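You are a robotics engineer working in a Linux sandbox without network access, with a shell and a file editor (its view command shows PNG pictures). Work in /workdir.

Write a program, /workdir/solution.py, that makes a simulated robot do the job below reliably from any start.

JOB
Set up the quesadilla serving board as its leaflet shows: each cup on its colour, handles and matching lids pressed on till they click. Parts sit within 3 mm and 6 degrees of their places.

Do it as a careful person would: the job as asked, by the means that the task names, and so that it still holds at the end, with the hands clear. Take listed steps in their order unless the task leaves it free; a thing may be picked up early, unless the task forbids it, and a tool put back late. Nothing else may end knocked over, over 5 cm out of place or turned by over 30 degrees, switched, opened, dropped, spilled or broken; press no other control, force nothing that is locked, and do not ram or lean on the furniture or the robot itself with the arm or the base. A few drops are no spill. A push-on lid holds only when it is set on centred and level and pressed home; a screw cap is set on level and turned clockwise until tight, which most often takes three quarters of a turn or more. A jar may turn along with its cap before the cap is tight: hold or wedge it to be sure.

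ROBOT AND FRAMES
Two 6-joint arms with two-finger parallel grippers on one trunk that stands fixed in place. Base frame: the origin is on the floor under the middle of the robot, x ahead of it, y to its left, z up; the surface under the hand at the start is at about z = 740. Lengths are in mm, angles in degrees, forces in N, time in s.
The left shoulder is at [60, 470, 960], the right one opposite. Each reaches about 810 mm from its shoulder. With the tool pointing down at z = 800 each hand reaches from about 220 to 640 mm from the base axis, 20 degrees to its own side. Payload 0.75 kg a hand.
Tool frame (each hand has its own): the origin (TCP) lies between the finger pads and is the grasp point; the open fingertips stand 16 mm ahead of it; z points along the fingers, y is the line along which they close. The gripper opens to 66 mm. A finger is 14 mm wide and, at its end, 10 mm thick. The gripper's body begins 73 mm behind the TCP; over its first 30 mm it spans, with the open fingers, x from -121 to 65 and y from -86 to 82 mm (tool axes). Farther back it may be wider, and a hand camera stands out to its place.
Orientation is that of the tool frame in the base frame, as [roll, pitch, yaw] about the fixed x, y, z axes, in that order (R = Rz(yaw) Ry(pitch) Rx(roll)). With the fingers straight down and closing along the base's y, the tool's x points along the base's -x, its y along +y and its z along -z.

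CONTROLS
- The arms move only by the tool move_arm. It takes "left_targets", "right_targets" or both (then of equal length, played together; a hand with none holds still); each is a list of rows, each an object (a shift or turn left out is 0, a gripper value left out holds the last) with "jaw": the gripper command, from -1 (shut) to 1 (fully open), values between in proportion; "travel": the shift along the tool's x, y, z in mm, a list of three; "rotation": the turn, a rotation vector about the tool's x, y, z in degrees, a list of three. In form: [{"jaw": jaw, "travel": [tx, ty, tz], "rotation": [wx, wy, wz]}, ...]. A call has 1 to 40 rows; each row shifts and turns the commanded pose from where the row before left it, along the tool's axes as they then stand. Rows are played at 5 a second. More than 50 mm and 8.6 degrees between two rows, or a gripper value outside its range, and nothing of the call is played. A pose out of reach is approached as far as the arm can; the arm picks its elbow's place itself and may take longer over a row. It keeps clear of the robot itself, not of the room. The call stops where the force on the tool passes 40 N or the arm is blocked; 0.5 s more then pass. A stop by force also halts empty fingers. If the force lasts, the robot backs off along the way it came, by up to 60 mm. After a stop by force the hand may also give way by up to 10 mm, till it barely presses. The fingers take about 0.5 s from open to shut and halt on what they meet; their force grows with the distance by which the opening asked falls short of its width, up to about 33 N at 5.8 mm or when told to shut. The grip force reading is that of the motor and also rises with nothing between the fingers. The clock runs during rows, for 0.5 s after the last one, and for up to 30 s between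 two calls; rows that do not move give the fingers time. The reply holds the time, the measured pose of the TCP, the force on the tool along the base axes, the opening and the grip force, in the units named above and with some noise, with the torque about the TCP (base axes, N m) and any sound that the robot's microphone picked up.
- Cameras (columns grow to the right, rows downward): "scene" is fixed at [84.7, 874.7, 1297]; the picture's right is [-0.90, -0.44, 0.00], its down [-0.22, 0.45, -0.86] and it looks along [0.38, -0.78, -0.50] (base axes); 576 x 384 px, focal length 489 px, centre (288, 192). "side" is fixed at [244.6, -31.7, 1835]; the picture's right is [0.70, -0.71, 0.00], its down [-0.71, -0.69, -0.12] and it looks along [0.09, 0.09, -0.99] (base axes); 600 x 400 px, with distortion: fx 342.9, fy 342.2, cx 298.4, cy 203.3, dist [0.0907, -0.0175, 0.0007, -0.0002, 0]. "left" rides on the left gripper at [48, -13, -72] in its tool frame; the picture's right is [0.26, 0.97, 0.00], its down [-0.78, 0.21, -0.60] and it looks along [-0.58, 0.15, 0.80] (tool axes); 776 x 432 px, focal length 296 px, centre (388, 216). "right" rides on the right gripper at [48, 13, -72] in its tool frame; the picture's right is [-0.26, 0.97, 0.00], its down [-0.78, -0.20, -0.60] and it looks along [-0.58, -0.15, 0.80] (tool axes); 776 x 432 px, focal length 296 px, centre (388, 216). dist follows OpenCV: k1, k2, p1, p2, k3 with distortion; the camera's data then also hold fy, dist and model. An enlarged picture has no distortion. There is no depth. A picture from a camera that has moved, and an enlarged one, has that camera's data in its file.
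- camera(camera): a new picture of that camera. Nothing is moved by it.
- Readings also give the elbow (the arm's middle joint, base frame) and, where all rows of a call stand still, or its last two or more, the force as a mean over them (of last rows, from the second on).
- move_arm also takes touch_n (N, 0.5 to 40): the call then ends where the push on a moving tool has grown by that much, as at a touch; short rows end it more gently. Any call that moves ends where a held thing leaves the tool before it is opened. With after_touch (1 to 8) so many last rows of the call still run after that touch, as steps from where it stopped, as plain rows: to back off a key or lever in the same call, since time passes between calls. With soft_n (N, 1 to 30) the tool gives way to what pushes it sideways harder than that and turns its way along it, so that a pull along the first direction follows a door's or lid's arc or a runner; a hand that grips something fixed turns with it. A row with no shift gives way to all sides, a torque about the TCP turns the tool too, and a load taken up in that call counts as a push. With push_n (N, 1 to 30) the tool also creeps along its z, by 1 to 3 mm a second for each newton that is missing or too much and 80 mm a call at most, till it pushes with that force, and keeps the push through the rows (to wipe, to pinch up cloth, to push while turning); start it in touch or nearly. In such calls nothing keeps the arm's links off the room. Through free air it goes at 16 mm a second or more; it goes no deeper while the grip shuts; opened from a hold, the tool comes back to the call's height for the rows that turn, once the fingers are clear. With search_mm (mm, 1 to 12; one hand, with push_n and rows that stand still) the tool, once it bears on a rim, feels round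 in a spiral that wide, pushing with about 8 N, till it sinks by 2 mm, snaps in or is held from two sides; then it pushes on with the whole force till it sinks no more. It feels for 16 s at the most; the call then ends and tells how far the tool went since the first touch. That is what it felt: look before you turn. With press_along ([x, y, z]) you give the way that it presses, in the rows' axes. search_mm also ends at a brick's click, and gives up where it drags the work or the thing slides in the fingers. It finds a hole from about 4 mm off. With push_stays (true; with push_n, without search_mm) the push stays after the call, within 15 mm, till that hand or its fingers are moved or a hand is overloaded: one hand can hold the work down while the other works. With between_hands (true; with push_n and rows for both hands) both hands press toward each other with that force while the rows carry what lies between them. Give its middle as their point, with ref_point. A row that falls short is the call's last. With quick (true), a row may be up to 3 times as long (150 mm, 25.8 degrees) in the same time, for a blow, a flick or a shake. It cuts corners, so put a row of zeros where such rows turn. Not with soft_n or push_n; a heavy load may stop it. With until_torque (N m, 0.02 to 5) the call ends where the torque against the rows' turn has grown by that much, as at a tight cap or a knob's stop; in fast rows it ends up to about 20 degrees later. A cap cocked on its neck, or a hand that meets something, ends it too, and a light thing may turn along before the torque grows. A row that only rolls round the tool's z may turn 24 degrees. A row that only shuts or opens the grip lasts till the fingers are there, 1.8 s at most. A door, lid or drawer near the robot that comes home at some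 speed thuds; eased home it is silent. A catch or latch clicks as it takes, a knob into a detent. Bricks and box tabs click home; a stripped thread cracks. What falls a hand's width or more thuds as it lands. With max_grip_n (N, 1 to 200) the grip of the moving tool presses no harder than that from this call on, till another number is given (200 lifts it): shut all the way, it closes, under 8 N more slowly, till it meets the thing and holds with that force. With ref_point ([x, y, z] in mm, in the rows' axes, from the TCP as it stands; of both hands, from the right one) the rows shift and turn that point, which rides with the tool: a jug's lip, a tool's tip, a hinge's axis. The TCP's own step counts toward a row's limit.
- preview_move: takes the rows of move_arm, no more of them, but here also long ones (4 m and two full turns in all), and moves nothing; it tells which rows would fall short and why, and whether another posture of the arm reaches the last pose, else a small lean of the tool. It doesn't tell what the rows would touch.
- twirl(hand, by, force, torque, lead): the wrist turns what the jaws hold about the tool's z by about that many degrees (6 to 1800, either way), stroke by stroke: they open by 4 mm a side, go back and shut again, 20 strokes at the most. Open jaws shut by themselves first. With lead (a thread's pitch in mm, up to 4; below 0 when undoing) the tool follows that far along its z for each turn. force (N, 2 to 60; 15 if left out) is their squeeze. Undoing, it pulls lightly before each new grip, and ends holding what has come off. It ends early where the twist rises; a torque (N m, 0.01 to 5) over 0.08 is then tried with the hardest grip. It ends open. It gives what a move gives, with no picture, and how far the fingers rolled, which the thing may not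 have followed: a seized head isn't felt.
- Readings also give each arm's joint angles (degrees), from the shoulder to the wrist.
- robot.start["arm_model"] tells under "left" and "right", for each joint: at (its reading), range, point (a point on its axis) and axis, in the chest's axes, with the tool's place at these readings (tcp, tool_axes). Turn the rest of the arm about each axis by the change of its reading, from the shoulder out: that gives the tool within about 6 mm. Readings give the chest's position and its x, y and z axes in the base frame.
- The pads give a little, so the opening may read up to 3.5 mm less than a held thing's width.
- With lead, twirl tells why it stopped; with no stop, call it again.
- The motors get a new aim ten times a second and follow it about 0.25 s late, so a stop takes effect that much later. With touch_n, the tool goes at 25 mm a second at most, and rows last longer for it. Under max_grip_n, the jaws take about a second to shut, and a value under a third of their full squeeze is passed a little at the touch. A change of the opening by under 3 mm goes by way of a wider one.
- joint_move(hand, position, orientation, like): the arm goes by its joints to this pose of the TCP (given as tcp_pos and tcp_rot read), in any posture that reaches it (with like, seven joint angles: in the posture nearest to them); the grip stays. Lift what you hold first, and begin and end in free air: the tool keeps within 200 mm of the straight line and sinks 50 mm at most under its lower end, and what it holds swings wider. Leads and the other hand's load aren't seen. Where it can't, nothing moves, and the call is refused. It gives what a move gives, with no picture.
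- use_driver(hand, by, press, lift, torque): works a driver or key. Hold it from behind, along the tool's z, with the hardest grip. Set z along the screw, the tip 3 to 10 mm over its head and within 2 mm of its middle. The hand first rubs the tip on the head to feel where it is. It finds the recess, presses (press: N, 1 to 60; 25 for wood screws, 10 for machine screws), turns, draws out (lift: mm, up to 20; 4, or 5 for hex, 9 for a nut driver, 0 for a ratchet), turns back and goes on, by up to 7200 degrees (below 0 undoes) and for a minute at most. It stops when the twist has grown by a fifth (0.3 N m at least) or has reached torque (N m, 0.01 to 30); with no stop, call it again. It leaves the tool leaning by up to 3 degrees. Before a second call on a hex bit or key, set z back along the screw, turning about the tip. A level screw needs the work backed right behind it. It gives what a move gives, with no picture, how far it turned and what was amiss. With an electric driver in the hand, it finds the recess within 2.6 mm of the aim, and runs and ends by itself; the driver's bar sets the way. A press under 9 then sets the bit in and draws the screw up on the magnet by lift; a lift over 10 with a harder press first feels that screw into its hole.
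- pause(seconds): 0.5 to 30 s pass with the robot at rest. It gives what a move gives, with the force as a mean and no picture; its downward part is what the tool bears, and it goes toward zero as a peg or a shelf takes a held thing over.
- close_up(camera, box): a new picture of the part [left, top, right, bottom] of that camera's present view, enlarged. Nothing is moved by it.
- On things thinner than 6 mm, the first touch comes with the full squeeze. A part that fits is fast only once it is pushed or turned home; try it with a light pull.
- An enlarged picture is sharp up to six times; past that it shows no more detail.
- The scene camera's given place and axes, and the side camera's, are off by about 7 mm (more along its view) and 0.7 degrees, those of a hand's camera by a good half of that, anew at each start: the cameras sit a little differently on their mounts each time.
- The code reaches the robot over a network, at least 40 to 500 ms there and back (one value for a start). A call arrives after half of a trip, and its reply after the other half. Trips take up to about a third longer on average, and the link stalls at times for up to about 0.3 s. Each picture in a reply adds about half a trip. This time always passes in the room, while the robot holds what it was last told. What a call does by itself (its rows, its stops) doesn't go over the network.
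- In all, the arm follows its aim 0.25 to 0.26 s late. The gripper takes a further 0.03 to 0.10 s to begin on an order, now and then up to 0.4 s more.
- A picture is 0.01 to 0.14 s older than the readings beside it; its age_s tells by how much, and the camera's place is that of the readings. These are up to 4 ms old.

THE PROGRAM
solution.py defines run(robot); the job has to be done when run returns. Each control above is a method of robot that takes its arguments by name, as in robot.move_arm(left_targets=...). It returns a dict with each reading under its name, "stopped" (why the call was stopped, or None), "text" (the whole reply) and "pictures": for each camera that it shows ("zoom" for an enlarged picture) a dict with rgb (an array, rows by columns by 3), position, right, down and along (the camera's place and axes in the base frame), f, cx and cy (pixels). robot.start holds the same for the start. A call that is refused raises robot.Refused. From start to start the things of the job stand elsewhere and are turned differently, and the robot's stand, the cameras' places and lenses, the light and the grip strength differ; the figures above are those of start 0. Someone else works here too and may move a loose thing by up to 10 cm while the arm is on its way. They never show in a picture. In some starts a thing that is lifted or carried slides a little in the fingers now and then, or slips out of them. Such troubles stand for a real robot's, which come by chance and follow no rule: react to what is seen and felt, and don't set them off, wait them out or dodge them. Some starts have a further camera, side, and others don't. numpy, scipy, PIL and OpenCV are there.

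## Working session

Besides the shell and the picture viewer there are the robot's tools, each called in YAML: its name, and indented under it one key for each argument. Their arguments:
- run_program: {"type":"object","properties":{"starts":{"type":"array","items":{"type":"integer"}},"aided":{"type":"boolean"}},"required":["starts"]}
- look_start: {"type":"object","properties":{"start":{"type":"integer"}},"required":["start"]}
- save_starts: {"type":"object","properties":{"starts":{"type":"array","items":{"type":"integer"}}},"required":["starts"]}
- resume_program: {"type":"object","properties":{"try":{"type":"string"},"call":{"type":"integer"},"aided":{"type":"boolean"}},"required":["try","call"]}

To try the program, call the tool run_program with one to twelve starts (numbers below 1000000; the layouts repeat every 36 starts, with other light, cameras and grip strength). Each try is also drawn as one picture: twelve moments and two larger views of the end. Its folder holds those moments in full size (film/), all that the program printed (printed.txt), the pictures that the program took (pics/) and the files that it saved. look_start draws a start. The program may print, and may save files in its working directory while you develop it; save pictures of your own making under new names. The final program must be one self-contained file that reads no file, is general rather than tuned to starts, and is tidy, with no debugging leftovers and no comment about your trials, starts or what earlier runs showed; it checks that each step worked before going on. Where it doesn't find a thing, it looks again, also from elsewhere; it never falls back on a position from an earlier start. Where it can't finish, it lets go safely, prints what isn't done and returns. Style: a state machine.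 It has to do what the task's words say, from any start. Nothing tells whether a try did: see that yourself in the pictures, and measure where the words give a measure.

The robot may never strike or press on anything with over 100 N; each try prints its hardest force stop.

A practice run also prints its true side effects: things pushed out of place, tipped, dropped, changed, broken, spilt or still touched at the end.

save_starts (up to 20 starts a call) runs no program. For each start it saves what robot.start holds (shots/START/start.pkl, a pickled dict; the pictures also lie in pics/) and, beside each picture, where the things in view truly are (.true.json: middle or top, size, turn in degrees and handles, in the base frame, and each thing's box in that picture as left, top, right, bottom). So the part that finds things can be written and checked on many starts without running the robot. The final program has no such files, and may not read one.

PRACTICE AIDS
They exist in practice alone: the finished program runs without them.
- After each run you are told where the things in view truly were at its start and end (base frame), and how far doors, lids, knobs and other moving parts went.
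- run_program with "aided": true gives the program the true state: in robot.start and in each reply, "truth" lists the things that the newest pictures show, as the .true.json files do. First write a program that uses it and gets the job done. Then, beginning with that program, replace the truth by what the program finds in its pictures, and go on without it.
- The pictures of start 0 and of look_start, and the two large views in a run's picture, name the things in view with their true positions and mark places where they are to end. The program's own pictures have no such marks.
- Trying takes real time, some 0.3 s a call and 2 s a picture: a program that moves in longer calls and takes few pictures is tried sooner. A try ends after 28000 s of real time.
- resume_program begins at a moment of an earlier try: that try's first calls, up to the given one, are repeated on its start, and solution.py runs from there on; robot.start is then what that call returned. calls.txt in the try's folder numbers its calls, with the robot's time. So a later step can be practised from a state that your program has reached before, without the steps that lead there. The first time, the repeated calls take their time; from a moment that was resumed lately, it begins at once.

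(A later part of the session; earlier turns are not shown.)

```bash
cd /workdir/dev; cat mock.py; cat devlog.py rec.py x1.py lg.sh; ls /workdir/runs
```

```text
"dev only: a crude stand-in for the robot, to exercise the program's logic"
import sys,os,time; sys.path.insert(0,'/workdir/dev')
import numpy as np, cv2, data, sol as S
from sol import *
COL={'board':(150,95,60),'rack':(150,155,155),'handle':(45,45,48),'divider':(175,145,95),'spoon':(200,160,110),'quesadilla':(228,185,120),'red':(205,50,45),'green':(70,150,70),'white':(245,245,243)}
CLEAR={'divider':1.4,'spoon':1.4,'cup':3.5,'handle':1.4,'lid':1.6}
class Obj:
    def __init__(s,kind,T): s.kind,s.T,s.fast,s.hand,s.inside=kind,T,False,None,None
def paint(o,p,n,ray):
    k=o.kind; c=np.tile(np.array(COL[k.colour if k.round else k.name],'f4'),(len(p),1)); u,v=p[:,0],p[:,1]; top=n[:,2]>.99
    if k is BOARD:
        for x in SLOTS: c[top&(abs(u-x)<3.6)&(abs(v)<25.6)]*=.35
        q=p+ray*(-9.6/np.minimum(ray[:,2:],-1e-3))
        for col,y in LANES.items():
            c[top&(np.hypot(u-HOLE_U,v-y)<4.8)]*=.35; w=top&(np.hypot(u-WELL_U,v-y)<24); c[w]*=.7
            c[w&(np.hypot(q[:,0]-WELL_U,q[:,1]-y)<14)]=COL[col]
    if k.name=='cup': c[top&(np.hypot(u,v)<22.8)]*=.72
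    if k is QUESADILLA: c[(abs(v)<4.8)&(n[:,2]>-.5)]=(240,165,45)
    return c
class Mock:
    class Refused(Exception): pass
    def __init__(s,start,seed=0,slips=(),moves=(),lying=.5):
        s.rng=rng=np.random.default_rng(seed*100+start); T=data.truth(start); b=[t for t in T if 'board' in t['name']][0]
        s.board=Obj(BOARD,flat(*b['centre'][:2],764,b['yaw']))
        d=np.array([t['centre'][:2]+[t['yaw']] for t in T if t['name']=='divider']).mean(0); s.rack=Obj(RACK,flat(d[0],d[1],740,d[2]))
        s.objs=[s.board,s.rack]+[Obj(k,s.rack.T@l) for k,l in RACK_SEATS]
        for t in T:
            if t['name']=='toasted quesadilla': s.objs.append(Obj(QUESADILLA,flat(*t['centre'][:2],t['foot_top_z'][0],t['yaw']+90)))
            for n,c in (('salsa','red'),('sour','white'),('guac','green')):
                if t['name'].startswith(n): s.objs.append(Obj(CUPS[c],flat(*t['centre'][:2],740)))
        for k in [HANDLE,HANDLE,*LIDS.values()]:
            while True:
                P=flat(rng.uniform(290,640),b['centre'][1]-rng.uniform(0,430),740-5*0,rng.uniform(0,360))
                if s.roomy(k,P,38): s.objs.append(Obj(k,P)); break
        s.cal={h:Calibration(h) for h in HANDS}; s.q={};s.cmd={};s.op={};s.wander={};s.load={h:None for h in HANDS};s.sag={}
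        for h in HANDS:
            s.cal[h].values=np.r_[rng.normal(size=6)*Calibration.SPREAD[:6]*.7,np.zeros(6)]; s.cal[h].mount=nudge(nominal_mount(h),np.r_[rng.normal(size=3)*2,rng.normal(size=3)*.2])
            s.cmd[h]=flat(400,250*SIDE[h],1010)@pose(DOWN); s.q[h]=inverse(h,s.cmd[h]); s.op[h]=66.; s.wander[h]=np.zeros(6); s.sag[h]=rng.uniform(-.5,0)
        s.heard=[]; s.n=0; s.lifts=0; s.slips=dict(slips); s.moves=dict(moves); s.lying=lying; s.notes=[]; s.t=0; s.slip_at=None; s.start=s.reply()
        y,x=np.mgrid[:432,:776]; s.rays=np.dstack([(x-387.5)/296,(y-215.5)/296,np.ones(x.shape)]).astype('f4')
    def note(s,*a):
        t=' '.join(map(str,a))
        if not s.notes or s.notes[-1][1]!=t: s.notes.append((s.n,t)); print('   mock',s.n,t,flush=True)
    def roomy(s,k,P,gap,*out):
        pts=apply(P,k.shape.skin[::3])[:,:2]
        for o in s.objs:
            if o in out or o.hand: continue
            if o.kind in (BOARD,RACK):
                if o.kind.shape.solids[0].depth(apply(inv(o.T),np.c_[pts,0*pts[:,0]+750])).min()<gap: return False
            elif apart(o.T,P)<330 and np.linalg.norm(apply(o.T,o.kind.shape.skin[::5])[None,:,:2]-pts[:,None],axis=2).min()<gap: return False
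        return True
    def true(s,h): return s.cal[h].true(forward(h,s.q[h]))
    def reply(s,stopped=None):
        r={'stopped':stopped,'text':'\n'.join(['heard: '+', '.join(s.heard)] if s.heard else []),'time_s':s.n}; s.heard=[]
        for h in HANDS:
            T=forward(h,s.q[h]); r|={h+'_tcp_pos':T[:3,3].round(1),h+'_tcp_rot':Rotation.from_matrix(T[:3,:3]).as_euler('xyz',degrees=True).round(1),h+'_opening':round(s.op[h],1),h+'_joint angles':[0]*7,h+'_contact_force':[0,0,0],h+'_grip_force':0}
        return r
    def seats(s,k):
        out=[s.board.T@l for st in LEAFLET_STEPS for kk,l in st if kk.name==k.name and k.name in CLEAR and k.name!='lid']+[s.rack.T@l for kk,l in RACK_SEATS if kk is k]
        return out+[o.T@shift(z=28.5) for o in s.objs if k.name=='lid' and o.kind.name=='cup' and lean_of(o.T)<8]
    def contact(s,o,T):
        "the shift that keeps a part out of what is under it"
        k=o.kind
        for P in s.seats(k) if lean_of(T)<12 else ():
            d=(P-T)[:3,3]; r=norm(d[:2])
            if r<12 and d[2]>-k.depth:
                if r<CLEAR[k.name] or o.inside:
                    o.inside=True; push=np.r_[d[:2]*max(0,1-(2 if k.name=='cup' else .5)/max(r,1e-6)),max(0,d[2]+(k.clicks and not o.fast))]
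                    if k.clicks and not o.fast and d[2]>2: o.fast=True; s.heard.append('snap')
                    if o.fast: push[2]=d[2]
                    return push
                return np.array([0,0,d[2]+k.depth])
        if o.fast: return min(((P-T)[:3,3] for P in s.seats(k)),key=norm)
        o.inside=False; pts=apply(T,k.shape.corners); floor=np.full(len(pts),740.)
        for b,z in ((s.board,764),(s.rack,758)): floor[b.kind.shape.solids[0].depth(apply(inv(b.T),np.c_[pts[:,:2],0*floor+750]))<0]=z
        return np.array([0,0,max(0,(floor-pts[:,2]).max())])
    def step(s,h):
        c=inverse(h,s.cmd[h]); s.wander[h]=.8*s.wander[h]+.6*s.rng.normal(size=6)*[.06,.15,.2,.1,.12,.1]
        lever=norm(wrist(h,s.cmd[h])[:2])/500
        lo=np.array([-.15,s.sag[h]-2.2*lever,-.75,-.15,-.25,-.2])+s.wander[h]; hi=np.array([.15,s.sag[h],0,.2,.25,.2])+s.wander[h]
        s.q[h]=c-np.clip(c-s.q[h],lo,hi); s.comply(h)
    def comply(s,h):
        o=s.load[h]; T=s.true(h)
        if o:
            d=s.contact(o,T@o.rel[h])
            if d.any(): s.q[h]=inverse(h,s.cal[h].reading(shift(*d)@T)); T=s.true(h)
            if sum(x is o for x in s.load.values())==1: o.T=T@o.rel[h]
            if s.slip_at is not None and o.T[2,3]>s.slip_at: s.slip_at=None; s.note('SLIP',o.kind.title); s.drop(h,True)
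        s.watch(h,T)
    def watch(s,h,T):
        hand=Shape(fingers(round(s.op[h])).solids+HAND_BODY); held=s.load[h]
        if apply(T,hand.corners)[:,2].min()<739: s.note('HIT table by',h)
        for o in s.objs:
            if o is held or norm((o.T-T)[:3,3])>300: continue
            p=apply(inv(T)@o.T,o.kind.shape.skin); d=min(x.depth(p).min() for x in hand.solids)
            if o.kind in (BOARD,RACK): d=min(d,o.kind.shape.solids[0].depth(apply(inv(o.T)@T,hand.corners)).min())
            if d<-1.5: s.note('HIT',o.kind.title,'by',h,'hand')
            if held and o.kind not in (BOARD,RACK) and (held.kind.name,o.kind.name)!=('lid','cup') and apart(o.T,held.T)<120:
                p=apply(inv(o.T)@held.T,held.kind.shape.skin)
                if min(x.depth(p).min() for x in o.kind.shape.solids)<-1.5: s.note('HIT',o.kind.title,'by held',held.kind.title)
    def drop(s,h,slip=False):
        o=s.load[h]; s.load[h]=None; s.op[h]=.1 if slip else s.op[h]
        if o in s.load.values(): return
        o.hand=None; k=o.kind
        if o.fast: return
        if slip:
            down=s.rng.random()<s.lying and not k.round
            for i in range(200):
                P=flat(*(o.T[:2,3]+s.rng.normal(size=2)*(15+i)),800,yaw_of(o.T)+s.rng.normal()*20)@turn(0,s.rng.choice([90,-90]) if down or k in (SPOON,DIVIDER) else 0)
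                if s.roomy(k,P,4,o): break
            o.T=P
        elif lean_of(o.T)<12: o.T=flat(*o.T[:3,3],yaw_of(o.T))
        z=o.T[2,3]
        for _ in range(300):
            o.T=shift(z=-1)@o.T; d=s.contact(o,o.T); o.T=shift(*d)@o.T
            if d[2]>0: break
        if slip: s.note('lands',o.T[:3,3].round(),'lean',round(lean_of(o.T)))
        elif z-o.T[2,3]>8: s.note('FELL',k.title,round(z-o.T[2,3]))
    def jaws(s,h,w):
        T=s.true(h)
        if s.load[h]:
            if w>s.op[h]+1: s.drop(h); s.op[h]=w
            return
        for o in s.objs[2:] if w<s.op[h] else ():
            if norm((o.T-T)[:3,3])>120: continue
            g=np.mgrid[-2:8.5:2.5,-s.op[h]/2:s.op[h]/2:.25,4:16.5:2].reshape(3,-1).T; p=apply(inv(o.T)@T,g); y=g[np.min([x.depth(p) for x in o.kind.shape.solids],0)<0,1]
            if len(y) and np.ptp(y)>w:
                rel=inv(T)@o.T; rel=shift(y=-(y.min()+y.max())/2)@rel; width=np.ptp(y)
                if abs(rel[1,1])>.6 and o.kind in (HANDLE,DIVIDER,QUESADILLA):
                    a=np.cross(rel[:3,1],[0,np.sign(rel[1,1]),0]); rel=PADS@pose(rot(unit(a)*np.arcsin(min(1,norm(a)))/RAD))@inv(PADS)@rel; rel[1,3]=0; width=o.kind.width
                o.rel=getattr(o,'rel',{})|{h:rel}; o.hand=h; s.load[h]=o; s.op[h]=max(width-1.2,2); s.lifts+=1; o.inside=o.inside or any(norm((P-o.T)[:3,3])<3 for P in s.seats(o.kind))
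                if s.lifts in s.slips: s.slip_at=o.T[2,3]+s.slips[s.lifts]
                return
        s.op[h]=max(w,.1)
    def move_arm(s,left_targets=None,right_targets=None,push_n=None,press_along=None,search_mm=None,max_grip_n=None,**k):
        s.n+=1; h='left' if left_targets else 'right'; rows=left_targets or right_targets; assert 1<=len(rows)<=40; short=False
        for r in rows: assert norm(r.get('travel',0))<=50 and norm(r.get('rotation',0))<=8.6,r
        for r in rows:
            s.cmd[h]=nudge(s.cmd[h],np.r_[r.get('travel',[0,0,0]),r.get('rotation',[0,0,0])]); q=inverse(h,s.cmd[h])
            short|=norm(wrist(h,s.cmd[h]))>605.8 or q[1]>-8.7 or q[4]>126 or max(abs(q[3]),abs(q[5]))>175
            s.step(h)
            if 'jaw' in r: s.jaws(h,(r['jaw']+1)*33)
        stopped=None
        if push_n:
            o=s.load[h]; searched=False
            for _ in range(80):
                z=s.true(h)[2,3]; s.q[h]=inverse(h,shift(z=-(4 if push_n>10 and o and o.inside else 1))@forward(h,s.q[h])); s.comply(h)
                if s.true(h)[2,3]>z-.05:
                    near=[P for P in s.seats(o.kind) if apart(P,o.T)<4] if search_mm and not o.inside and not searched else []; searched=True
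                    if not near or s.rng.random()<.2: break
                    s.q[h]=inverse(h,shift(*(near[0]-o.T)[:2,3])@forward(h,s.q[h]))
            stopped='sank' if search_mm and o and o.inside else None
            for g in HANDS: s.cmd[g]=forward(g,s.q[g]+(Arm.EASY if stopped and g==h else 0))
        if 'touch_n' in k:
            stopped='touch'
            for g in HANDS: s.cmd[g]=forward(g,s.q[g]+(Arm.EASY if g==h else 0))
        if s.lifts in s.moves and not s.load[h] and len(rows)>9: s.shove(s.moves.pop(s.lifts))
        r=s.reply(stopped); r['text']+='\nout of reach'*bool(short); return r
    def shove(s,name):
        os_=[o for o in s.objs if o.kind.name==name and (o is s.board or o.T[2,3]<745)]
        if not os_: return
        o=os_[s.rng.integers(len(os_))]; riders=[x for x in s.objs[2:] if o.kind in (BOARD,RACK) and o.kind.shape.solids[0].depth(apply(inv(o.T),[[*x.T[:2,3],750]]))[0]<0]
        for i in range(300):
            a=s.rng.uniform(0,6.3); r=s.rng.uniform(40,100)*(1-i/320); P=shift(r*np.cos(a),r*np.sin(a))@o.T@turn(2,s.rng.normal()*8)
            if s.roomy(o.kind,P,12,o,*riders) and 270<P[0,3]<680:
                for x in riders: x.T=P@inv(o.T)@x.T
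                o.T=P; s.note('MOVED',o.kind.title,round(r)); return
    def joint_move(s,hand,position,orientation,like=None):
        s.n+=1; s.cmd[hand]=pose(Rotation.from_euler('xyz',orientation,degrees=True).as_matrix(),position); s.step(hand); return s.reply()
    def pause(s,seconds): s.n+=1; return s.reply()
    def camera(s,camera):
        s.n+=1; h=camera; F=s.true(h)@s.cal[h].mount; eye=F[:3,3]; D=s.rays@F[:3,:3].T.astype('f4')
        with np.errstate(divide='ignore'): depth=np.where(D[...,2]<-1e-3,(740-eye[2])/D[...,2],1e5).astype('f4')
        X=eye+D*depth[...,None]; table=(X[...,0]>215)&(X[...,0]<900)&(abs(X[...,1])<750)
        im=np.where(table[...,None],np.float32([235,190,138]),np.float32([120,130,160])); depth[~table]=1e5; L=unit(np.array([.3,.4,1]))
        items=[(o,o.kind.shape.solids,o.T) for o in s.objs]+[(None,fingers(round(s.op[g])).solids+(HAND_BODY if g!=h else []),s.true(g)) for g in HANDS]
        for o,solids,T in items:
            e=apply(inv(T),eye)
            for x in solids:
                C=apply(inv(F)@T,x.corners)
                if C[:,2].max()<5: continue
                uv=C[:,:2]/np.maximum(C[:,2:],1)*296+(388,216); a=np.clip(uv.min(0)-2,0,(776,432)).astype(int); b=np.clip(uv.max(0)+2,0,(776,432)).astype(int)
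                if (b<=a).any(): continue
                w=np.s_[a[1]:b[1],a[0]:b[0]]; ray=D[w].reshape(-1,3)@T[:3,:3].astype('f4'); N=x.planes[:,:3].astype('f4'); st=(N@e+x.planes[:,3]).astype('f4')
                sl=ray@N.T; sl[sl==0]=1e-9; t=-st/sl; en=np.where(sl<0,t,0); i=en.argmax(1); en=en.max(1); hit=(en<np.where(sl>0,t,1e5).min(1))&(en<depth[w].ravel())&(en>0)
                if hit.any():
                    n=N[i[hit]]; c=paint(o,e+ray[hit]*en[hit,None],n,ray[hit]) if o else np.float32([40,38,38])
                    m=hit.reshape(depth[w].shape); im[w][m]=c*(.72+.28*(n@T[:3,:3].T@L))[:,None]; depth[w][m]=en[hit]
        im=np.clip(cv2.GaussianBlur(im,(0,0),.8)+s.rng.normal(size=im.shape)*2,0,255).astype('u1'); R=forward(h,s.q[h])@nominal_mount(h)
        r=s.reply(); r['pictures']={h:dict(rgb=im,position=R[:3,3],right=R[:3,0],down=R[:3,1],along=R[:3,2],f=296,cx=388,cy=216)}; return r
    def verdict(s):
        bad=[]
        for st in LEAFLET_STEPS:
            for k,l in st:
                P=s.board.T@l; o=min((o for o in s.objs if o.kind is k),key=lambda o:norm((o.T-P)[:3,3]))
                if norm((o.T-P)[:3,3])>3 or lean_of(o.T)>6 or k.clicks and not o.fast: bad.append('%s %.1f'%(k.title,norm((o.T-P)[:3,3])))
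        return bad or 'DONE'
if __name__=='__main__':
    import devlog
    start=int(sys.argv[1]); kw=eval('dict(%s)'%' '.join(sys.argv[2:])); d='/tmp/mock/%d_%d'%(start,kw.get('seed',0)); os.makedirs(d,exist_ok=True); os.chdir(d); pics=kw.pop('pics',False)
    t=time.time(); R=Mock(start,**kw); devlog.hook(vars(S),R,pics); S.Job(R).run(); print('start',start,kw,R.verdict(),R.n,'calls %.0fs'%(time.time()-t))
"dev only: logging hooks, applied to the solution's globals"
import numpy as np, cv2, os, dbg, types, time, builtins, pickle
np.set_printoptions(suppress=True,precision=1,linewidth=220,floatmode='fixed')
def hook(g,robot,pics=True):
    S=types.SimpleNamespace(**g); Arm,World,Job=g['Arm'],g['World'],g['Job']
    os.makedirs('dbg',exist_ok=True); log=open('log.txt','w'); st={'quiet':0}
    def say(*a): print(robot.n,*a,file=log,flush=True)
    def pr(*a): say('!!',*a); builtins.print(robot.n,*a)
    g['say']=say; g['print']=pr
    follow=Arm.follow
    def f(s,poses,*a,**k):
        try: return follow(s,poses,*a,**k)
        finally:
            T=s.tool; W=poses[-1]
            say('move',s.hand[0],len(poses),W[:3,3],'err',T[:3,3]-W[:3,3],'%.1f'%S.norm(S.rotvec(T@S.inv(W))),'Fz',s.reply[s.hand+'_contact_force'][2],'op',s.opening,sound(s.reply))
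    Arm.follow=f
    def sound(r):
        t=[l for l in r['text'].split('\n') if not l.startswith(('left_','right_','time_s','chest')) and l.strip() and 'joints allow' not in l]
        return ' | '.join(t).replace('; the commanded pose is now the measured one','').replace('tool went since the first touch','went').replace('it sank and bears again, or is held from two sides','sank')[:300]
    play=Arm.play
    def p(s,rows,**k):
        r=play(s,rows,**k)
        if k: say('play',' '.join('%s=%s'%(a,b) for a,b in k.items() if a!='press_along'),s.tool[:3,3],'op',s.opening,'grip',s.reply[s.hand+'_grip_force'],'F',np.array(s.reply[s.hand+'_contact_force']),sound(s.reply))
        return r
    Arm.play=p
    fit=World.fit; cnt=[0]
    def w(s,views,thing,T,sigma,*a,**k):
        r=fit(s,views,thing,T,sigma,*a,**k)
        if st['quiet']: return r
        cnt[0]+=1
        say('fit',cnt[0],thing.kind.title,'sup %.2f seen %.0f share %.2f'%(r.support,r.seen,r.share),'d',S.offset(T,r.T),'at',r.T[:3,3])
        if pics:
            im=dbg.draw(S,views[0],[(s.shape(thing),r.T,s.blockers(thing,r.T))]); cv2.putText(im,'%d #%d %s %.2f'%(robot.n,cnt[0],thing.kind.title,r.support),(5,425),0,.6,(0,255,0),2)
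            cv2.imwrite('dbg/%03d.jpg'%cnt[0],im)
        return r
    World.fit=w
    spot=World.spot
    def sp(s,views,plan,thing,*a):
        st['quiet']+=1
        try: r=spot(s,views,plan,thing,*a)
        finally: st['quiet']-=1
        say('spot',thing.kind.title,' '.join('%.2f(%d,%d,%d)'%(m,T[0,3],T[1,3],S.yaw_of(T)) for m,T in r[:7])); return r
    World.spot=sp
    look=Arm.look; snaps=open('snaps.pkl','wb')
    def lk(s):
        v=look(s); J=st.get('job')
        if J:
            W=J.world; allt=[W.board,W.rack]+W.parts
            pickle.dump(dict(n=robot.n,hand=s.hand,frame=v.frame,tool=v.tool,op=s.opening,state=st['state'],part=allt.index(J.part) if J.part else -1,cal=(s.calibration.values,s.calibration.mount),
              things=[(t.kind.title,t.T.copy() if t.located else None,'table' if t.carrier is None else 'hand' if isinstance(t.carrier,Arm) else t.carrier.kind.name) for t in allt]),snaps); snaps.flush()
        return v
    Arm.look=lk
    step=Job.step
    def stp(s,state):
        n=st['state']=state.name; st['job']=s
        if n=='APPROACH': say('=====',s.part.kind.title,'from',s.part.T[:3,3],'to',s.seat.local[:2,3],'' if s.seat is s.goal else 'RELAY',s.carry.hand,'cost %.1f lean %.0f open %.0f'%(s.carry.cost,180-S.lean_of(s.carry.held),s.carry.grip.opening))
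        elif n=='RELEASE': say('--',n,'height %.1f'%s.height(),'off',(s.arm.load.T-s.target())[:2,3])
        elif n!='CHOOSE': say('--',n)
        before=list(s.unchecked)
        r=step(s,state)
        for part,seat in before if n=='CHECK' else ():
            if (part,seat) not in s.unchecked: say('checked',part.kind.title,min((S.offset(seat.local@S.turn(2,a),part.local) for a in (0,180)),key=lambda e:S.norm(e[3:]) if not part.kind.round else 0) if part.located else 'LOST','ok' if seat.part else 'NOT OK' if seat is s.goal else '-')
        return r
    Job.step=stp
    return say
"dev only: record every call and reply; replay them offline"
import pickle, numpy as np, cv2, os, time
class Recorder:
    def __init__(s,robot):
        s._r=robot; s.start=robot.start; s.Refused=robot.Refused; s.n=0; s.f=open('rec.pkl','wb'); pickle.dump(('start',{},robot.start),s.f); s.t=0
    def __getattr__(s,name):
        fn=getattr(s._r,name)
        def call(**k):
            t=time.time()
            try: r=fn(**k)
            except s.Refused as e:
                pickle.dump((name,k,str(e)),s.f); s.f.flush(); raise
            s.n+=1; s.t+=time.time()-t
            q=dict(r)
            if r.get('pictures'): q['pictures']={c:{**p,'rgb':cv2.imencode('.png',p['rgb'],[cv2.IMWRITE_PNG_COMPRESSION,1])[1]} for c,p in r['pictures'].items()}
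            pickle.dump((name,k,q),s.f); s.f.flush(); return r
        return call
def load(path):
    out=[]
    with open(os.path.join(path,'rec.pkl'),'rb') as f:
        while True:
            try: out.append(pickle.load(f))
            except EOFError: return out
def unpack(r):
    if isinstance(r,dict) and r.get('pictures'):
        r=dict(r); r['pictures']={c:{**p,'rgb':p['rgb'] if p['rgb'].ndim==3 else cv2.imdecode(p['rgb'],1)} for c,p in r['pictures'].items()}
    return r
class End(BaseException): pass
class Replay:
    class Refused(Exception): pass
    def __init__(s,path,stop=10**9):
        s.log=load(path); s.start=s.log[0][2]; s.n=0; s.i=0; s.stop=stop
    def __getattr__(s,name):
        def call(**k):
            s.i+=1
            if s.i>=len(s.log) or s.n>=s.stop: raise End('end of record')
            nm,kk,r=s.log[s.i]
            if nm!=name or set(kk)!=set(k): raise End(f'diverged at {s.n+1}: {name} {list(k)} vs {nm} {list(kk)}')
            if isinstance(r,str): raise s.Refused(r)
            s.n+=1; return unpack(r)
        return call
import rec, devlog
def run(robot):
    robot=rec.Recorder(robot); say=devlog.hook(globals(),robot); J=Job(robot); J.run(); print(robot.n,'calls',round(robot.t))
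#!/bin/bash
# lg.sh RUN [from to]: short log, or the full log between two call numbers
d=$(ls -d /workdir/runs/$1* /tmp/mock/$1 2>/dev/null|head -1)
if [ -z "$2" ]; then grep -e '=====' -e 'play push' -e '!!' -e 'RELEASE' -e heard -e 'out of reach' -e checked -e 'spot' $d/log.txt | sed -e 's/ | stopped in row . (.* hand)//' -e 's/play push_n=/P/' -e 's/ search_mm=/s/' -e 's/ grip [0-9.]*//' -e 's/the \(left\|right\) went:/went/' -e 's/  */ /g' | cut -c1-170
else awk -v a=$2 -v b=$3 '$1>=a && $1<=b' $d/log.txt | sed 's/  */ /g' | cut -c1-220; fi
002_start4
003_start4
004_start4
005_start14
005_start4
005_start6
006_start6
007_start4
008_start0
008_start13
008_start9
009_start13
009_start9
010_start9
011_start9
012_start9
013_start9
014_start0
015_start2
016_start15
017_start5
018_start1
018_start9
```

```bash
cd /workdir/dev; cat snaps.py fitdim.py mo.py; ls /tmp/*.py | head -50; cat /tmp/v4.py
```

```text
"views of a run with the things as believed then"
import pickle, rec, sol as S, numpy as np
KINDS={k.title:k for k in [S.BOARD,S.RACK,S.HANDLE,S.DIVIDER,S.SPOON,S.QUESADILLA,*S.CUPS.values(),*S.LIDS.values()]}
class Run:
        s.snaps=[]
        with open(path+'/snaps.pkl','rb') as f:
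            try:
                while True: s.snaps.append(pickle.load(f))
            except EOFError: pass
        s.calls=[c for c in rec.load(path) if not isinstance(c[2],str)]; s.by={x['n']:x for x in s.snaps}
        s.cal={x['hand']:x['cal'] for x in s.snaps}
    def picture(s,x): return rec.unpack(s.calls[x['n']][2])['pictures'][x['hand']]
    def view(s,x):
        C=S.Calibration(x['hand']); C.values,C.mount=s.cal[x['hand']] if x['state']=='CALIBRATE' else x['cal']
        return C.view(s.picture(x),S.fingers(round(x['op'])))
    def world(s,x):
        W=S.World(); allt=[W.board,W.rack]+W.parts
        for t,(name,T,c) in zip(allt,x['things']):
            t.carrier=t.local=None
            if T is not None: t.put(T,{'board':W.board,'rack':W.rack}.get(c))
            t.where=c
        return W,allt
import numpy as np, sol as S
from scipy.spatial import cKDTree
def measure(e,half,step):
    t=e.responses(half,step); r=np.arange(len(t))
    pk=(t*np.exp(-.5*(np.arange(-half,half+1)/half)**2))[:,1:-1].argmax(1)+1
    a,b,c=t[r,pk-1],t[r,pk],t[r,pk+1]
    found=(pk-half+np.clip((a-c)/(2*(a-2*b+c)-1e-9),-1,1))*step
    return found,b**2/(b**2+.02**2)*(b>.9*np.maximum(a,c))*e.weight
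def fitdim(make,g,gs,obs,sched=((6,2),(5,1.5),(4,1),(3,1),(3,1),(3,1)),verbose=True):
    "make(g,arg)->Shape; obs: dict(views=[(view,arg)],T,sigma,blockers)"
    g=dict(g); g0=dict(g); keys=list(gs); n=len(keys)
    for o in obs: o['d']=np.zeros(6); o['sigma']=np.maximum(np.array(o['sigma'],float),1e-3)
    for half,step in sched:
        cache={}
        def sh(k,arg):
            if (k,arg) not in cache: cache[k,arg]=make(g if k is None else {**g,k:g[k]+.25},arg)
            return cache[k,arg]
        rows=[]
        for o in obs:
            T=S.nudge(o['T'],o['d']); A=[];J=[];F=[];W=[]
            for v,arg in o['views']:
                e=S.Edges(v,sh(None,arg),T,o.get('blockers',()))
                if len(e.uv)<3: continue
                f,w=measure(e,half,step); cols=[]
                for k in keys:
                    e2=S.Edges(v,sh(k,arg),T,o.get('blockers',()))
                    i=cKDTree(np.c_[e2.uv,e2.normal*10,e2.marks[:,:3]*2]).query(np.c_[e.uv,e.normal*10,e.marks[:,:3]*2])[1]
                    d=((e2.uv[i]-e.uv)*(e.normal+e2.normal[i])/2).sum(1)/.25
                    d[np.abs(d)>4*v.f/np.linalg.norm(v.eye-T[:3,3])+10]=0; cols.append(d)
                A.append(np.array(cols).T);J.append(e.jacobian);F.append(f);W.append(w*min(1,100/max(w.sum(),1)))
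            rows.append((np.vstack(A),np.vstack(J),np.concatenate(F),np.concatenate(W)) if A else None)
        N=n+6*len(obs); x=np.zeros(N)
        prior=np.r_[[1/gs[k]**2 for k in keys],np.concatenate([1/o['sigma']**2 for o in obs])]
        cur=np.r_[[g[k]-g0[k] for k in keys],np.concatenate([o['d'] for o in obs])]
        for it in range(6):
            H=np.diag(prior); b=-prior*cur; ss=sw=st=0
            for i,r in enumerate(rows):
                if r is None: continue
                idx=np.r_[:n,n+6*i:n+6*i+6]; M=np.c_[r[0],r[1]]; res=r[2]-M@x[idx]
                w=r[3]/(1+(res/(.45*half*step))**2)**2
                H[np.ix_(idx,idx)]+=M.T@(M*w[:,None]); b[idx]+=M.T@(w*r[2]); ss+=w@res**2; sw+=w.sum(); st+=r[3].sum()
            x=np.linalg.solve(H,b)
        for j,k in enumerate(keys): g[k]+=x[j]
        for i,o in enumerate(obs): o['d']=o['d']+x[n+6*i:n+6*i+6]
        if verbose: print({k:round(float(g[k]),2) for k in keys},'rms %.2f in %.2f'%(np.sqrt(ss/sw),sw/st))
    print('sd',dict(zip(keys,np.sqrt(np.diag(np.linalg.inv(H)))[:n].round(2).tolist())))
    for o in obs: o['fit']=S.nudge(o['T'],o['d'])
    return g
import sys,cv2,dbg
d=sys.argv[1]; ids=[int(x) for x in sys.argv[2].split(',')]; cols=int(sys.argv[3]) if len(sys.argv)>3 else 2; s=float(sys.argv[4]) if len(sys.argv)>4 else 1
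dbg.grid([cv2.imread(f'{d}/dbg/{i:03d}.jpg') for i in ids],cols,s=s)
/tmp/a.py
/tmp/b.py
/tmp/c.py
/tmp/e.py
/tmp/lead.py
/tmp/mont.py
/tmp/q.py
/tmp/s.py
/tmp/t.py
/tmp/v1.py
/tmp/v2.py
/tmp/v3.py
/tmp/v4.py
/tmp/v5.py
/tmp/v6.py
/tmp/v7.py
import sys; sys.path.insert(0,'/workdir/dev')
import snaps, sol as S, dbg, numpy as np, cv2, pickle
np.set_printoptions(suppress=True,precision=1,linewidth=200)
ims=[]
for run in sys.argv[1:]:
  R=snaps.Run('/workdir/runs/'+run)
  for x in R.snaps:
    if x['state']!='CHECK': continue
    W,allt=R.world(x)
    sp=[p for p in allt if p.kind is S.SPOON and p.where=='board']
    if not sp: continue
    v=R.view(x); f=W.fit_standing(v,W.board,W.board.T,2,1); W.board.put(f.T)
    for p in sp:
        c=S.apply(p.T,[(0,0,68),(0,0,84),(0,0,55)]); d=S.norm(v.eye-c[0])
        if d<260 and v.sees(c,W.blockers(p,p.T)).all():
            v0=round(p.local[1,3]/63)*63; r=[]
            for a in (0,180):
              L=S.flat(105,v0,-14,a)
              f=W.fit([v],p,W.board.T@L,[.5,.5,.5,2,2,6]); r.append((f.support,a,S.offset(W.board.T@L,f.T),(S.apply(S.inv(W.board.T@L),v.eye)-(0,0,68)).round()))
            r.sort(key=lambda x:-x[0])
            print(run,x['n'],'v',v0,r[0][1],'eye',r[0][3],'sup %.2f %.2f'%(r[0][0],r[1][0]),r[0][2])
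```

```bash
cd /tmp; for f in v5 v6 v7; do echo "# $f"; cat $f.py; done; cat /workdir/dev/dbg.py; cat /workdir/runs/018_start9/printed.txt | tail -5; ls /workdir/runs/018_start9
```

```text
# v5
import sys; sys.path.insert(0,'/workdir/dev')
import snaps, sol as S, dbg, numpy as np, cv2, pickle
np.set_printoptions(suppress=True,precision=1,linewidth=200)
ims=[]
R=snaps.Run('/workdir/runs/018_start9')
for n in (748,754):
    x=R.by[n]; W,allt=R.world(x); v=R.view(x); f=W.fit_standing(v,W.board,W.board.T,2,1); W.board.put(f.T)
    q=[p for p in allt if p.kind is S.QUESADILLA]
    for p in q:
        f=W.fit([v],p,p.T,[3,3,.5,1,0,2.5]); p.put(f.T,W.board); print(n,p.local[:3,3],f.support,S.apply(S.inv(W.board.T),v.eye))
    k=4
    im=dbg.draw(S,v,[(p.kind.shape,p.T,W.blockers(p,p.T)) for p in q],k=k)
    c=(v.project(S.apply(W.board.T,[(-54,0,25)]))[0]*k).astype(int)
    im=cv2.copyMakeBorder(im,800,800,800,800,0); ims.append(im[c[1]+800-440:c[1]+800+440,c[0]+800-620:c[0]+800+620])
dbg.grid(ims,1)
# v6
import sys; sys.path.insert(0,'/workdir/dev')
import snaps, sol as S, dbg, numpy as np, cv2, pickle
from fitdim import fitdim
np.set_printoptions(suppress=True,precision=1,linewidth=200)
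obs=[]
for run in ('018_start9','018_start1','017_start5'):
  R=snaps.Run('/workdir/runs/'+run)
  for x in R.snaps:
    if x['state'] not in ('CHECK',): continue
    W,allt=R.world(x)
    q=[p for p in allt if p.kind is S.QUESADILLA and p.where=='board']
    if not q or allt[x['part']].kind is not S.QUESADILLA: continue
    v=R.view(x); f=W.fit_standing(v,W.board,W.board.T,2,1); W.board.put(f.T)
    for p in q:
        c=S.apply(p.T,[(-52,0,10),(52,0,10),(0,0,50)]); e=S.apply(S.inv(p.T),v.eye)
        if v.sees(c).all() and abs(e[1])<70 and abs(e[0])<60:
            f=W.fit([v],p,p.T,[3,3,.3,.5,0,2.5])
            obs.append(dict(views=[(v,0)],T=f.T,sigma=[2,1,.3,.5,.01,1],blockers=W.blockers(p,p.T),e=e,n=(run,x['n'],p.local[0,3].round()),B=W.board.T))
print(len(obs))
def make(g,a):
    arc=S.ring(1,32)[:17,:2]
    t=(g['yo']-g['yi']); c=(g['yo']+g['yi'])/2
    tort=[S.Solid(S.slab(arc*(g['a'],g['b']),t)+(0,s*c,0)) for s in (1,-1)]
    return S.Shape(tort+[S.Solid(S.slab(arc*(g['fa'],g['fb']),2*g['yi']))],crease=.5)
g=dict(a=52.3,b=51,fa=50.5,fb=49.5,yo=7.4,yi=4.7)
gs={k:1 for k in g}
g=fitdim(make,g,gs,obs,sched=((3,1),(3,1),(3,1),(3,1),(3,1)))
ims=[]
sh=make(g,0)
for o in obs: print(o['n'],o['e'],o['d'],S.apply(S.inv(o['B']),o['fit'][:3,3]))
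for o in obs[::max(1,len(obs)//10)][:10]:
    v=o['views'][0][0]; im=dbg.agree(S,v,sh,o['fit'],o['blockers'],k=4); c=(v.project(S.apply(o['fit'],[(0,0,25)]))[0]*4).astype(int)
    im=cv2.copyMakeBorder(im,500,500,500,500,0); ims.append(im[c[1]+350:c[1]+650,c[0]+80:c[0]+920])
dbg.grid(ims,2)
# v7
import sys; sys.path.insert(0,'/workdir/dev')
import snaps, sol as S, dbg, numpy as np, cv2, pickle
from fitdim import measure
np.set_printoptions(suppress=True,precision=1,linewidth=200)
ims=[]
for run,ns in (('018_start9',(641,748,754,756)),('018_start1',(571,716,725,727)),('017_start5',(740,826,832,834))):
  R=snaps.Run('/workdir/runs/'+run)
  for n in ns:
    x=R.by[n]; W,allt=R.world(x); v=R.view(x); f=W.fit_standing(v,W.board,W.board.T,2,1); W.board.put(f.T); B=f.T
    riders=W.riders(W.board); bl=[(p.kind.shape,p.T) for p in riders]
    e=S.Edges(v,S.BOARD.shape,B,bl); fo,w=measure(e,4,1); m=e.marks
    def res(e,fo,w,sel,T):
        j=(e.jacobian[:,:3]@(S.inv(T)@B)[:3,:3])[:,1]; s=sel&(np.abs(j)>.5*np.linalg.norm(e.jacobian[:,:3],axis=1))&(w>.1)
        return '%4.1f(%2d)'%(np.median(fo[s]/j[s]),s.sum()) if s.sum()>2 else '   -    '
    out=['edge-',res(e,fo,w,m[:,1]<-99,B),'edge+',res(e,fo,w,m[:,1]>99,B),'holes',res(e,fo,w,(np.abs(m[:,1])<99)&(np.abs(m[:,0])<159),B)]
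    for name in ('divider','handle','quesadilla','lid'):
        r=[]
        for p in riders:
            if p.kind.name!=name: continue
            L=min((l for st in S.LEAFLET_STEPS for k,l in st if k is p.kind),key=lambda l:S.apart(l,p.local))
            T=B@L if name!='quesadilla' else p.T
            e=S.Edges(v,p.kind.shape,T,[(o.kind.shape,o.T) for o in riders if o is not p])
            if len(e.uv)<3: continue
            fo,w=measure(e,4,1); j=(e.jacobian[:,:3]@(S.inv(T)@B)[:3,:3])[:,1]; s=(np.abs(j)>.7*np.linalg.norm(e.jacobian[:,:3],axis=1))&(w>.1)
            side=S.apply(S.inv(B)@T,e.marks[:,:3])[:,1]-L[1,3]
            r+=[(a,b) for a,b in zip(side[s],(fo/j)[s])]
        r=np.array(r).reshape(-1,2)
        out+=[name[:4]]+['%4.1f(%2d)'%(np.median(r[s,1]),s.sum()) if s.sum()>2 else '   -    ' for s in (r[:,0]<-10,r[:,0]>10)]
    print(run[4:],n,*out)
    if n in (754,725,832): ims.append(dbg.agree(S,v,W.shape(W.board),B))
dbg.grid(ims,2)
import numpy as np, cv2
def draw(S,view,items,k=1,gamma=.8):
    im=(np.clip(view.rgb[...,::-1]*.8,0,1)**gamma*255).astype('u1'); im=cv2.resize(im,None,fx=k,fy=k).copy()
    cols=[(0,255,255),(255,0,255),(0,255,0),(255,255,0),(0,0,255)]
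    for i,it in enumerate(items):
        e=S.Edges(view,it[0],it[1],it[2] if len(it)>2 else ())
        for x in e.uv: cv2.circle(im,tuple(((x+.5)*k*16-8).astype(int)),14,cols[i%5],-1,cv2.LINE_AA,4)
    return im
def grid(ims,cols,path='/tmp/m.png',s=1):
    h=max(i.shape[0] for i in ims); w=max(i.shape[1] for i in ims)
    ims=[cv2.copyMakeBorder(i,0,h-i.shape[0],0,w-i.shape[1],0) for i in ims]
    while len(ims)%cols: ims.append(ims[0]*0)
    m=np.vstack([np.hstack(ims[i:i+cols]) for i in range(0,len(ims),cols)])
    cv2.imwrite(path,m if s==1 else cv2.resize(m,None,fx=s,fy=s,interpolation=cv2.INTER_AREA))
def agree(S,view,shape,T,blockers=(),k=1):
    from fitdim import measure
    im=draw(S,view,[],k); e=S.Edges(view,shape,T,blockers); f,w=measure(e,3,1.0); a=w/np.maximum(e.weight,1e-6)/(1+(f/1.35)**2)**2
    for x,q,ww in zip(e.uv,a,e.weight):
        if ww>.15: cv2.circle(im,tuple(((x+.5)*k*16-8).astype(int)),int(12+14*ww),(0,255,0) if q>.6 else (0,255,255) if q>.25 else (255,0,255),-1,cv2.LINE_AA,4)
    return im
337 INSERT: the red cup does not go down into its place
401 INSERT: the green cup does not go down into its place
530 INSERT: the spoon does not go down into its place
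757 757 calls 1030
calls.txt
dbg
film
film.png
log.txt
pics
printed.txt
rec.pkl
snaps.pkl
solution.py
```

```bash
cd /workdir/dev; bash lg.sh 018_start9 255 345
```

```text
255 move l 1 [424.3 160.5 867.4] err [-0.8 -1.4 1.7] 0.1 Fz -4.0 op 66.5 
257 move l 13 [ 340.0 500.0 1030.0] err [-2.0 -0.5 3.1] 0.2 Fz -1.9 op 66.5 
258 move r 1 [ 338.8 -499.6 1031.9] err [ 0.7 -0.2 1.0] 0.2 Fz -3.3 op 65.6 
260 move r 13 [ 469.2 -163.4 847.3] err [-1.3 2.6 -0.7] 0.4 Fz 2.9 op 65.6 
261 fit 80 red cup sup 0.85 seen 130 share 1.00 d [ 0.2 0.6 -0.6 -0.0 0.0 0.0] at [ 473.6 -160.3 739.4]
262 move r 3 [ 473.2 -160.5 809.6] err [-0.1 -1.5 -2.4] 0.3 Fz 1.6 op 65.6 
263 fit 81 red cup sup 0.81 seen 130 share 1.00 d [-0.3 -0.1 -0.5 -0.0 0.0 -0.0] at [ 473.3 -160.4 739.5]
263 -- GRASP
264 move r 3 [ 474.1 -159.9 797.8] err [-0.2 -0.4 0.2] 0.2 Fz 1.3 op 65.6 
265 move r 3 [ 475.0 -159.4 782.8] err [-0.4 -0.5 1.6] 0.2 Fz 2.2 op 65.6 
266 move r 3 [ 475.0 -159.4 777.8] err [0.2 0.1 0.9] 0.2 Fz 2.9 op 65.6 
267 play max_grip_n=20 [ 475.6 -159.0 778.7] op 51.0 grip 18.9 F [2.3 1.3 1.7] 
268 move r 3 [ 475.6 -159.0 786.7] err [-0.3 -0.7 -0.8] 0.5 Fz -3.6 op 51.0 
269 move r 5 [ 475.6 -159.0 823.7] err [-1.3 0.5 -1.0] 0.3 Fz -4.9 op 51.0 
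269 -- ALIGN
270 move r 12 [363.5 -2.6 875.0] err [ 1.3 -0.1 0.0] 0.3 Fz 1.9 op 51.0 
271 fit 82 red cup sup 0.73 seen 116 share 0.90 d [ 0.3 -0.0 -0.4 -0.2 -0.3 0.0] at [363.5 -4.2 835.2]
271 fit 83 red cup sup 0.74 seen 116 share 0.90 d [ 1.2 -0.1 -1.1 -0.2 -1.4 0.0] at [364.1 -3.4 834.5]
271 fit 84 board sup 0.75 seen 321 share 0.54 d [-0.3 -0.0 0.6 -0.0 0.1 -0.2] at [425.6 49.5 764.6]
272 move r 8 [363.4 -2.2 815.2] err [-0.9 1.4 0.6] 0.2 Fz 1.4 op 51.0 
273 fit 85 red cup sup 0.76 seen 116 share 0.90 d [ 0.2 -0.0 -0.1 -0.2 -0.2 0.0] at [361.4 -2.6 775.6]
273 fit 86 red cup sup 0.76 seen 116 share 0.90 d [ 0.6 -0.1 -0.4 -0.2 -0.6 0.0] at [361.6 -2.2 775.4]
273 fit 87 board sup 0.70 seen 331 share 0.60 d [-0.0 -0.4 0.6 -0.1 0.1 -0.0] at [425.3 49.5 764.6]
274 move r 2 [363.0 -2.2 810.4] err [-1.2 0.5 0.1] 0.3 Fz 1.1 op 51.0 
274 -- INSERT
275 move r 2 [363.0 -2.2 807.4] err [-1.1 -0.6 -2.7] 0.2 Fz -0.4 op 51.0 
276 move r 2 [363.0 -2.2 799.4] err [-1.2 -0.8 2.7] 0.4 Fz 4.8 op 51.0 
277 move r 3 [363.0 -2.2 796.4] err [0.2 0.8 3.8] 0.2 Fz 5.1 op 51.0 
278 move r 2 [363.0 -2.2 796.4] err [1.1 1.5 2.3] 0.4 Fz 5.9 op 51.0 
279 move r 2 [363.0 -2.2 796.4] err [1.4 2.3 1.6] 0.7 Fz 5.4 op 51.1 
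280 move r 2 [363.0 -2.2 796.4] err [2.0 2.3 1.0] 1.2 Fz 9.1 op 51.1 
280 -- RELEASE height 2.0 off [2.4 3.0]
281 play max_grip_n=200.0 [365.1 0.3 797.2] op 60.1 grip 0.0 F [2.6 4.3 1.0] 
282 move r 3 [365.1 0.3 805.2] err [-2.0 -3.3 -4.6] 0.2 Fz -3.3 op 60.1 
283 move r 4 [365.1 0.3 829.2] err [-1.4 -2.1 -4.0] 0.2 Fz -3.6 op 60.1 
284 move r 3 [361.5 -6.4 866.6] err [-0.1 -0.4 -5.0] 0.3 Fz -2.9 op 65.9 
284 -- CHECK
285 fit 88 board sup 0.64 seen 473 share 0.86 d [ 0.0 0.3 1.2 -0.0 0.1 -0.1] at [425.6 49.5 765.2]
285 fit 89 red cup sup 0.87 seen 129 share 1.00 d [-2.9 0.1 2.7 1.2 12.4 -0.0] at [360.5 -6.3 758.9]
285 checked red cup [ 2.4 -1.6 2.7 -15.8 5.9 149.2] NOT OK
285 ===== red cup from [360.5 -6.3 758.9] to [ 54.0 -63.0] left cost 0.1 lean 8 open 66
286 move r 17 [ 340.0 -500.0 1030.0] err [ 2.1 0.3 -8.8] 0.2 Fz -3.6 op 65.9 
287 move l 1 [ 338.1 499.9 1038.0] err [ 0.1 -0.2 4.5] 1.0 Fz -3.7 op 66.5 
289 move l 16 [370.4 13.6 864.0] err [ 1.4 -0.8 0.7] 0.2 Fz 1.9 op 66.5 
290 fit 90 board sup 0.67 seen 331 share 0.49 d [ 0.2 0.4 0.5 0.0 0.0 -0.0] at [425.9 49.3 764.5]
290 fit 91 red cup sup 0.58 seen 131 share 1.00 d [-1.0 0.1 0.0 0.0 0.0 0.0] at [360.2 -7.2 758.4]
291 move l 3 [367.2 3.0 827.2] err [ 0.3 -1.1 2.7] 0.5 Fz 1.6 op 66.5 
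292 fit 92 board sup 0.66 seen 272 share 0.42 d [ 0.5 -0.3 0.7 -0.0 0.0 -0.2] at [425.6 48.8 764.7]
292 fit 93 red cup sup 0.56 seen 130 share 1.00 d [-0.3 -0.2 0.0 0.0 0.0 0.0] at [359.7 -7.8 758.7]
292 -- GRASP
293 move l 4 [365.9 -0.6 816.1] err [-0.1 -1.3 0.6] 0.8 Fz 2.6 op 66.5 
294 move l 3 [365.1 -3.1 801.5] err [-1.1 0.6 -2.9] 0.3 Fz 1.0 op 66.5 
295 move l 1 [365.1 -3.1 796.5] err [-1.7 0.7 -1.1] 0.2 Fz 1.0 op 66.5 
296 move l 1 [365.1 -3.1 795.1] err [-0.2 1.6 -0.5] 0.2 Fz 0.9 op 66.5 
297 play max_grip_n=20 [364.9 -1.5 794.6] op 50.7 grip 19.8 F [-1.4 2.2 0.0] 
298 move l 3 [364.9 -1.5 802.6] err [ 0.8 1.3 -2.4] 0.7 Fz -4.5 op 50.7 
299 move l 5 [364.9 -1.5 839.6] err [ 1.0 2.0 -1.0] 0.6 Fz -4.6 op 50.7 
299 -- ALIGN
300 move l 9 [362.0 -4.5 872.5] err [ 0.4 -0.6 -1.2] 0.3 Fz 0.8 op 50.7 
301 fit 94 red cup sup 0.60 seen 117 share 0.91 d [-0.8 -0.2 -0.4 -0.3 1.6 0.0] at [362.0 -4.2 834.1]
301 fit 95 red cup sup 0.63 seen 117 share 0.90 d [-1.8 -0.2 0.3 -0.3 2.7 0.0] at [361.4 -3.3 834.8]
301 fit 96 board sup 0.67 seen 230 share 0.38 d [-0.5 0.7 0.7 -0.0 -0.1 0.1] at [426.3 49.4 764.7]
302 move l 8 [362.6 -3.9 812.9] err [-1.5 0.0 -1.8] 0.3 Fz 0.5 op 50.7 
303 fit 97 red cup sup 0.63 seen 117 share 0.90 d [-0.3 -0.0 0.1 -0.2 0.5 -0.0] at [361.2 -3.8 774.0]
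303 fit 98 red cup sup 0.65 seen 117 share 0.90 d [-0.7 -0.1 0.4 -0.2 1.0 -0.0] at [360.9 -3.5 774.3]
303 fit 99 board sup 0.63 seen 196 share 0.35 d [ 0.5 -0.6 1.0 -0.1 -0.1 -0.0] at [425.7 48.8 765.0]
304 move l 2 [362.0 -4.4 808.2] err [-0.3 1.2 -2.4] 0.3 Fz 1.8 op 50.7 
304 -- INSERT
305 move l 1 [362.0 -4.4 805.2] err [-0.1 1.0 0.4] 0.3 Fz 1.4 op 50.7 
306 move l 3 [362.0 -4.4 797.2] err [0.2 0.2 0.0] 0.3 Fz 0.4 op 50.7 
307 move l 2 [362.0 -4.4 794.2] err [-0.1 1.1 -1.7] 0.5 Fz 0.2 op 50.7 
308 move l 2 [362.0 -4.4 792.1] err [0.4 0.4 0.4] 0.3 Fz -0.4 op 50.7 
308 -- RELEASE height -0.6 off [0.4 0.6]
309 play max_grip_n=200.0 [362.2 -4.5 792.4] op 60.8 grip 0.1 F [ 1.0 -1.3 1.4] 
310 move l 3 [362.2 -4.5 800.4] err [-1.8 1.3 -1.6] 0.9 Fz -4.0 op 60.8 
311 move l 4 [362.2 -4.5 824.4] err [ 0.8 -2.4 1.0] 0.1 Fz -3.3 op 60.8 
312 move l 3 [357.9 2.8 861.7] err [ 1.6 -3.9 3.8] 0.1 Fz -1.5 op 65.7 
312 -- CHECK
313 fit 100 board sup 0.68 seen 359 share 0.58 d [-0.6 0.5 0.9 -0.0 -0.0 0.0] at [426.3 49.4 764.9]
313 fit 101 red cup sup 0.68 seen 129 share 1.00 d [-3.0 -2.6 -0.3 -4.4 4.6 -0.0] at [359.0 -2.6 755.6]
313 checked red cup [-1.3 -3.7 -0.3 -5.5 3.3 30.0] NOT OK
313 ===== red cup from [359.0 -2.6 755.6] to [ 54.0 -63.0] right cost 0.1 lean 8 open 66
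314 move l 17 [ 340.0 500.0 1030.0] err [ 1.7 -2.0 4.9] 0.4 Fz -2.6 op 65.7 
315 move r 1 [ 342.5 -500.6 1026.3] err [-1.5 -0.3 7.6] 1.1 Fz -2.7 op 65.9 
317 move r 17 [364.7 -8.9 863.2] err [-1.2 -1.2 -1.5] 0.4 Fz 0.8 op 65.9 
318 fit 102 board sup 0.70 seen 445 share 0.80 d [-0.0 -0.2 0.7 -0.0 0.1 0.1] at [426.0 49.4 764.7]
318 fit 103 red cup sup 0.70 seen 130 share 1.00 d [0.5 0.2 0.0 0.0 0.0 0.0] at [359.2 -3.0 755.3]
319 move r 3 [364.7 -5.2 825.2] err [0.1 0.2 0.9] 0.3 Fz 1.6 op 65.9 
320 fit 104 board sup 0.69 seen 418 share 0.77 d [-0.1 -0.2 0.7 -0.0 0.1 -0.1] at [425.8 49.5 764.7]
320 fit 105 red cup sup 0.64 seen 130 share 1.00 d [ 0.2 -0.0 0.0 0.0 0.0 0.0] at [358.9 -3.1 755.2]
320 -- GRASP
321 move r 4 [364.5 -4.0 813.2] err [-2.0 -1.3 -1.6] 0.6 Fz 1.4 op 65.9 
322 move r 3 [364.4 -2.9 798.3] err [-1.7 -1.7 -3.5] 0.9 Fz 2.3 op 65.9 
323 move r 2 [364.4 -2.9 793.3] err [-1.2 -1.1 -0.6] 0.9 Fz 2.5 op 65.9 
324 play max_grip_n=20 [363.6 -3.5 792.6] op 51.5 grip 18.7 F [-0.5 -3.3 -0.2] 
325 move r 3 [363.6 -3.5 800.6] err [-0.4 1.1 0.0] 0.9 Fz -4.1 op 51.5 
326 move r 5 [363.6 -3.5 837.6] err [2.3 1.8 2.8] 0.3 Fz -3.6 op 51.5 
326 -- ALIGN
327 move r 8 [362.4 -3.6 873.4] err [2.3 0.6 2.9] 0.4 Fz 1.9 op 51.5 
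328 fit 106 red cup sup 0.59 seen 125 share 0.96 d [ 0.2 -0.8 0.6 -0.9 -2.3 0.0] at [365.1 -3.2 839.4]
328 fit 107 red cup sup 0.62 seen 125 share 0.96 d [ 1.3 -0.8 0.2 -0.8 -4.2 -0.0] at [365.7 -2.3 838.9]
328 fit 108 board sup 0.77 seen 309 share 0.52 d [-0.2 -0.3 0.6 -0.0 0.1 0.2] at [425.5 49.7 764.6]
329 move r 8 [362.8 -2.3 812.5] err [1.6 0.8 0.9] 0.1 Fz 1.2 op 51.5 
330 fit 109 red cup sup 0.63 seen 125 share 0.96 d [ 0.2 -0.8 0.2 -1.2 -0.7 -0.0] at [363.5 -2.9 776.1]
330 fit 110 red cup sup 0.62 seen 126 share 0.97 d [ 0.7 -0.8 -0.1 -1.2 -1.5 0.0] at [363.8 -2.5 775.9]
330 fit 111 board sup 0.70 seen 329 share 0.60 d [ 0.1 -0.6 0.2 -0.1 0.1 -0.1] at [424.8 49.6 764.2]
331 move r 3 [362.4 -2.2 807.1] err [-1.7 -3.4 -3.6] 1.2 Fz 0.0 op 51.5 
331 -- INSERT
332 move r 3 [362.4 -2.2 804.1] err [-0.0 -1.2 -1.8] 1.1 Fz 1.1 op 51.5 
333 move r 3 [362.4 -2.2 796.1] err [0.2 1.2 2.0] 0.9 Fz 8.5 op 51.5 
334 move r 3 [362.4 -2.2 793.1] err [-0.5 -0.3 1.9] 1.0 Fz 10.6 op 51.5 
335 move r 3 [362.4 -2.2 793.1] err [-0.6 -0.3 1.9] 1.3 Fz 8.2 op 51.5 
336 move r 3 [362.4 -2.2 793.1] err [2.1 2.7 5.8] 0.1 Fz -0.9 op 51.5 
337 move r 3 [362.4 -2.2 793.1] err [2.1 2.6 5.8] 0.4 Fz 1.7 op 51.5 
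337 !! INSERT: the red cup does not go down into its place
337 -- RECOVER
339 move r 3 [364.5 0.4 806.8] err [2.0 0.2 1.7] 0.6 Fz -3.3 op 51.5 
340 move r 5 [364.5 0.4 838.8] err [-1.3 0.0 -3.1] 0.2 Fz -3.7 op 51.5 
340 -- ALIGN
341 move r 2 [363.2 0.4 885.0] err [-1.7 -2.0 -1.1] 0.2 Fz -4.5 op 51.5 
343 move r 6 [362.8 -2.5 872.6] err [-0.5 0.3 -0.4] 0.2 Fz 1.9 op 51.5 
344 fit 112 red cup sup 0.56 seen 124 share 0.95 d [-0.7 -0.5 -0.6 -0.8 2.2 0.0] at [360.4 -4.0 834.6]
344 fit 113 red cup sup 0.58 seen 124 share 0.95 d [-2.1 -0.4 0.1 -0.8 4.0 -0.0] at [359.3 -4.9 835.4]
344 fit 114 board sup 0.77 seen 246 share 0.44 d [-0.0 0.9 0.5 -0.0 0.0 0.0] at [425.7 49.6 764.5]
345 move r 8 [363.2 -3.1 813.0] err [-0.8 -0.7 -3.9] 0.5 Fz 1.0 op 51.5 
```

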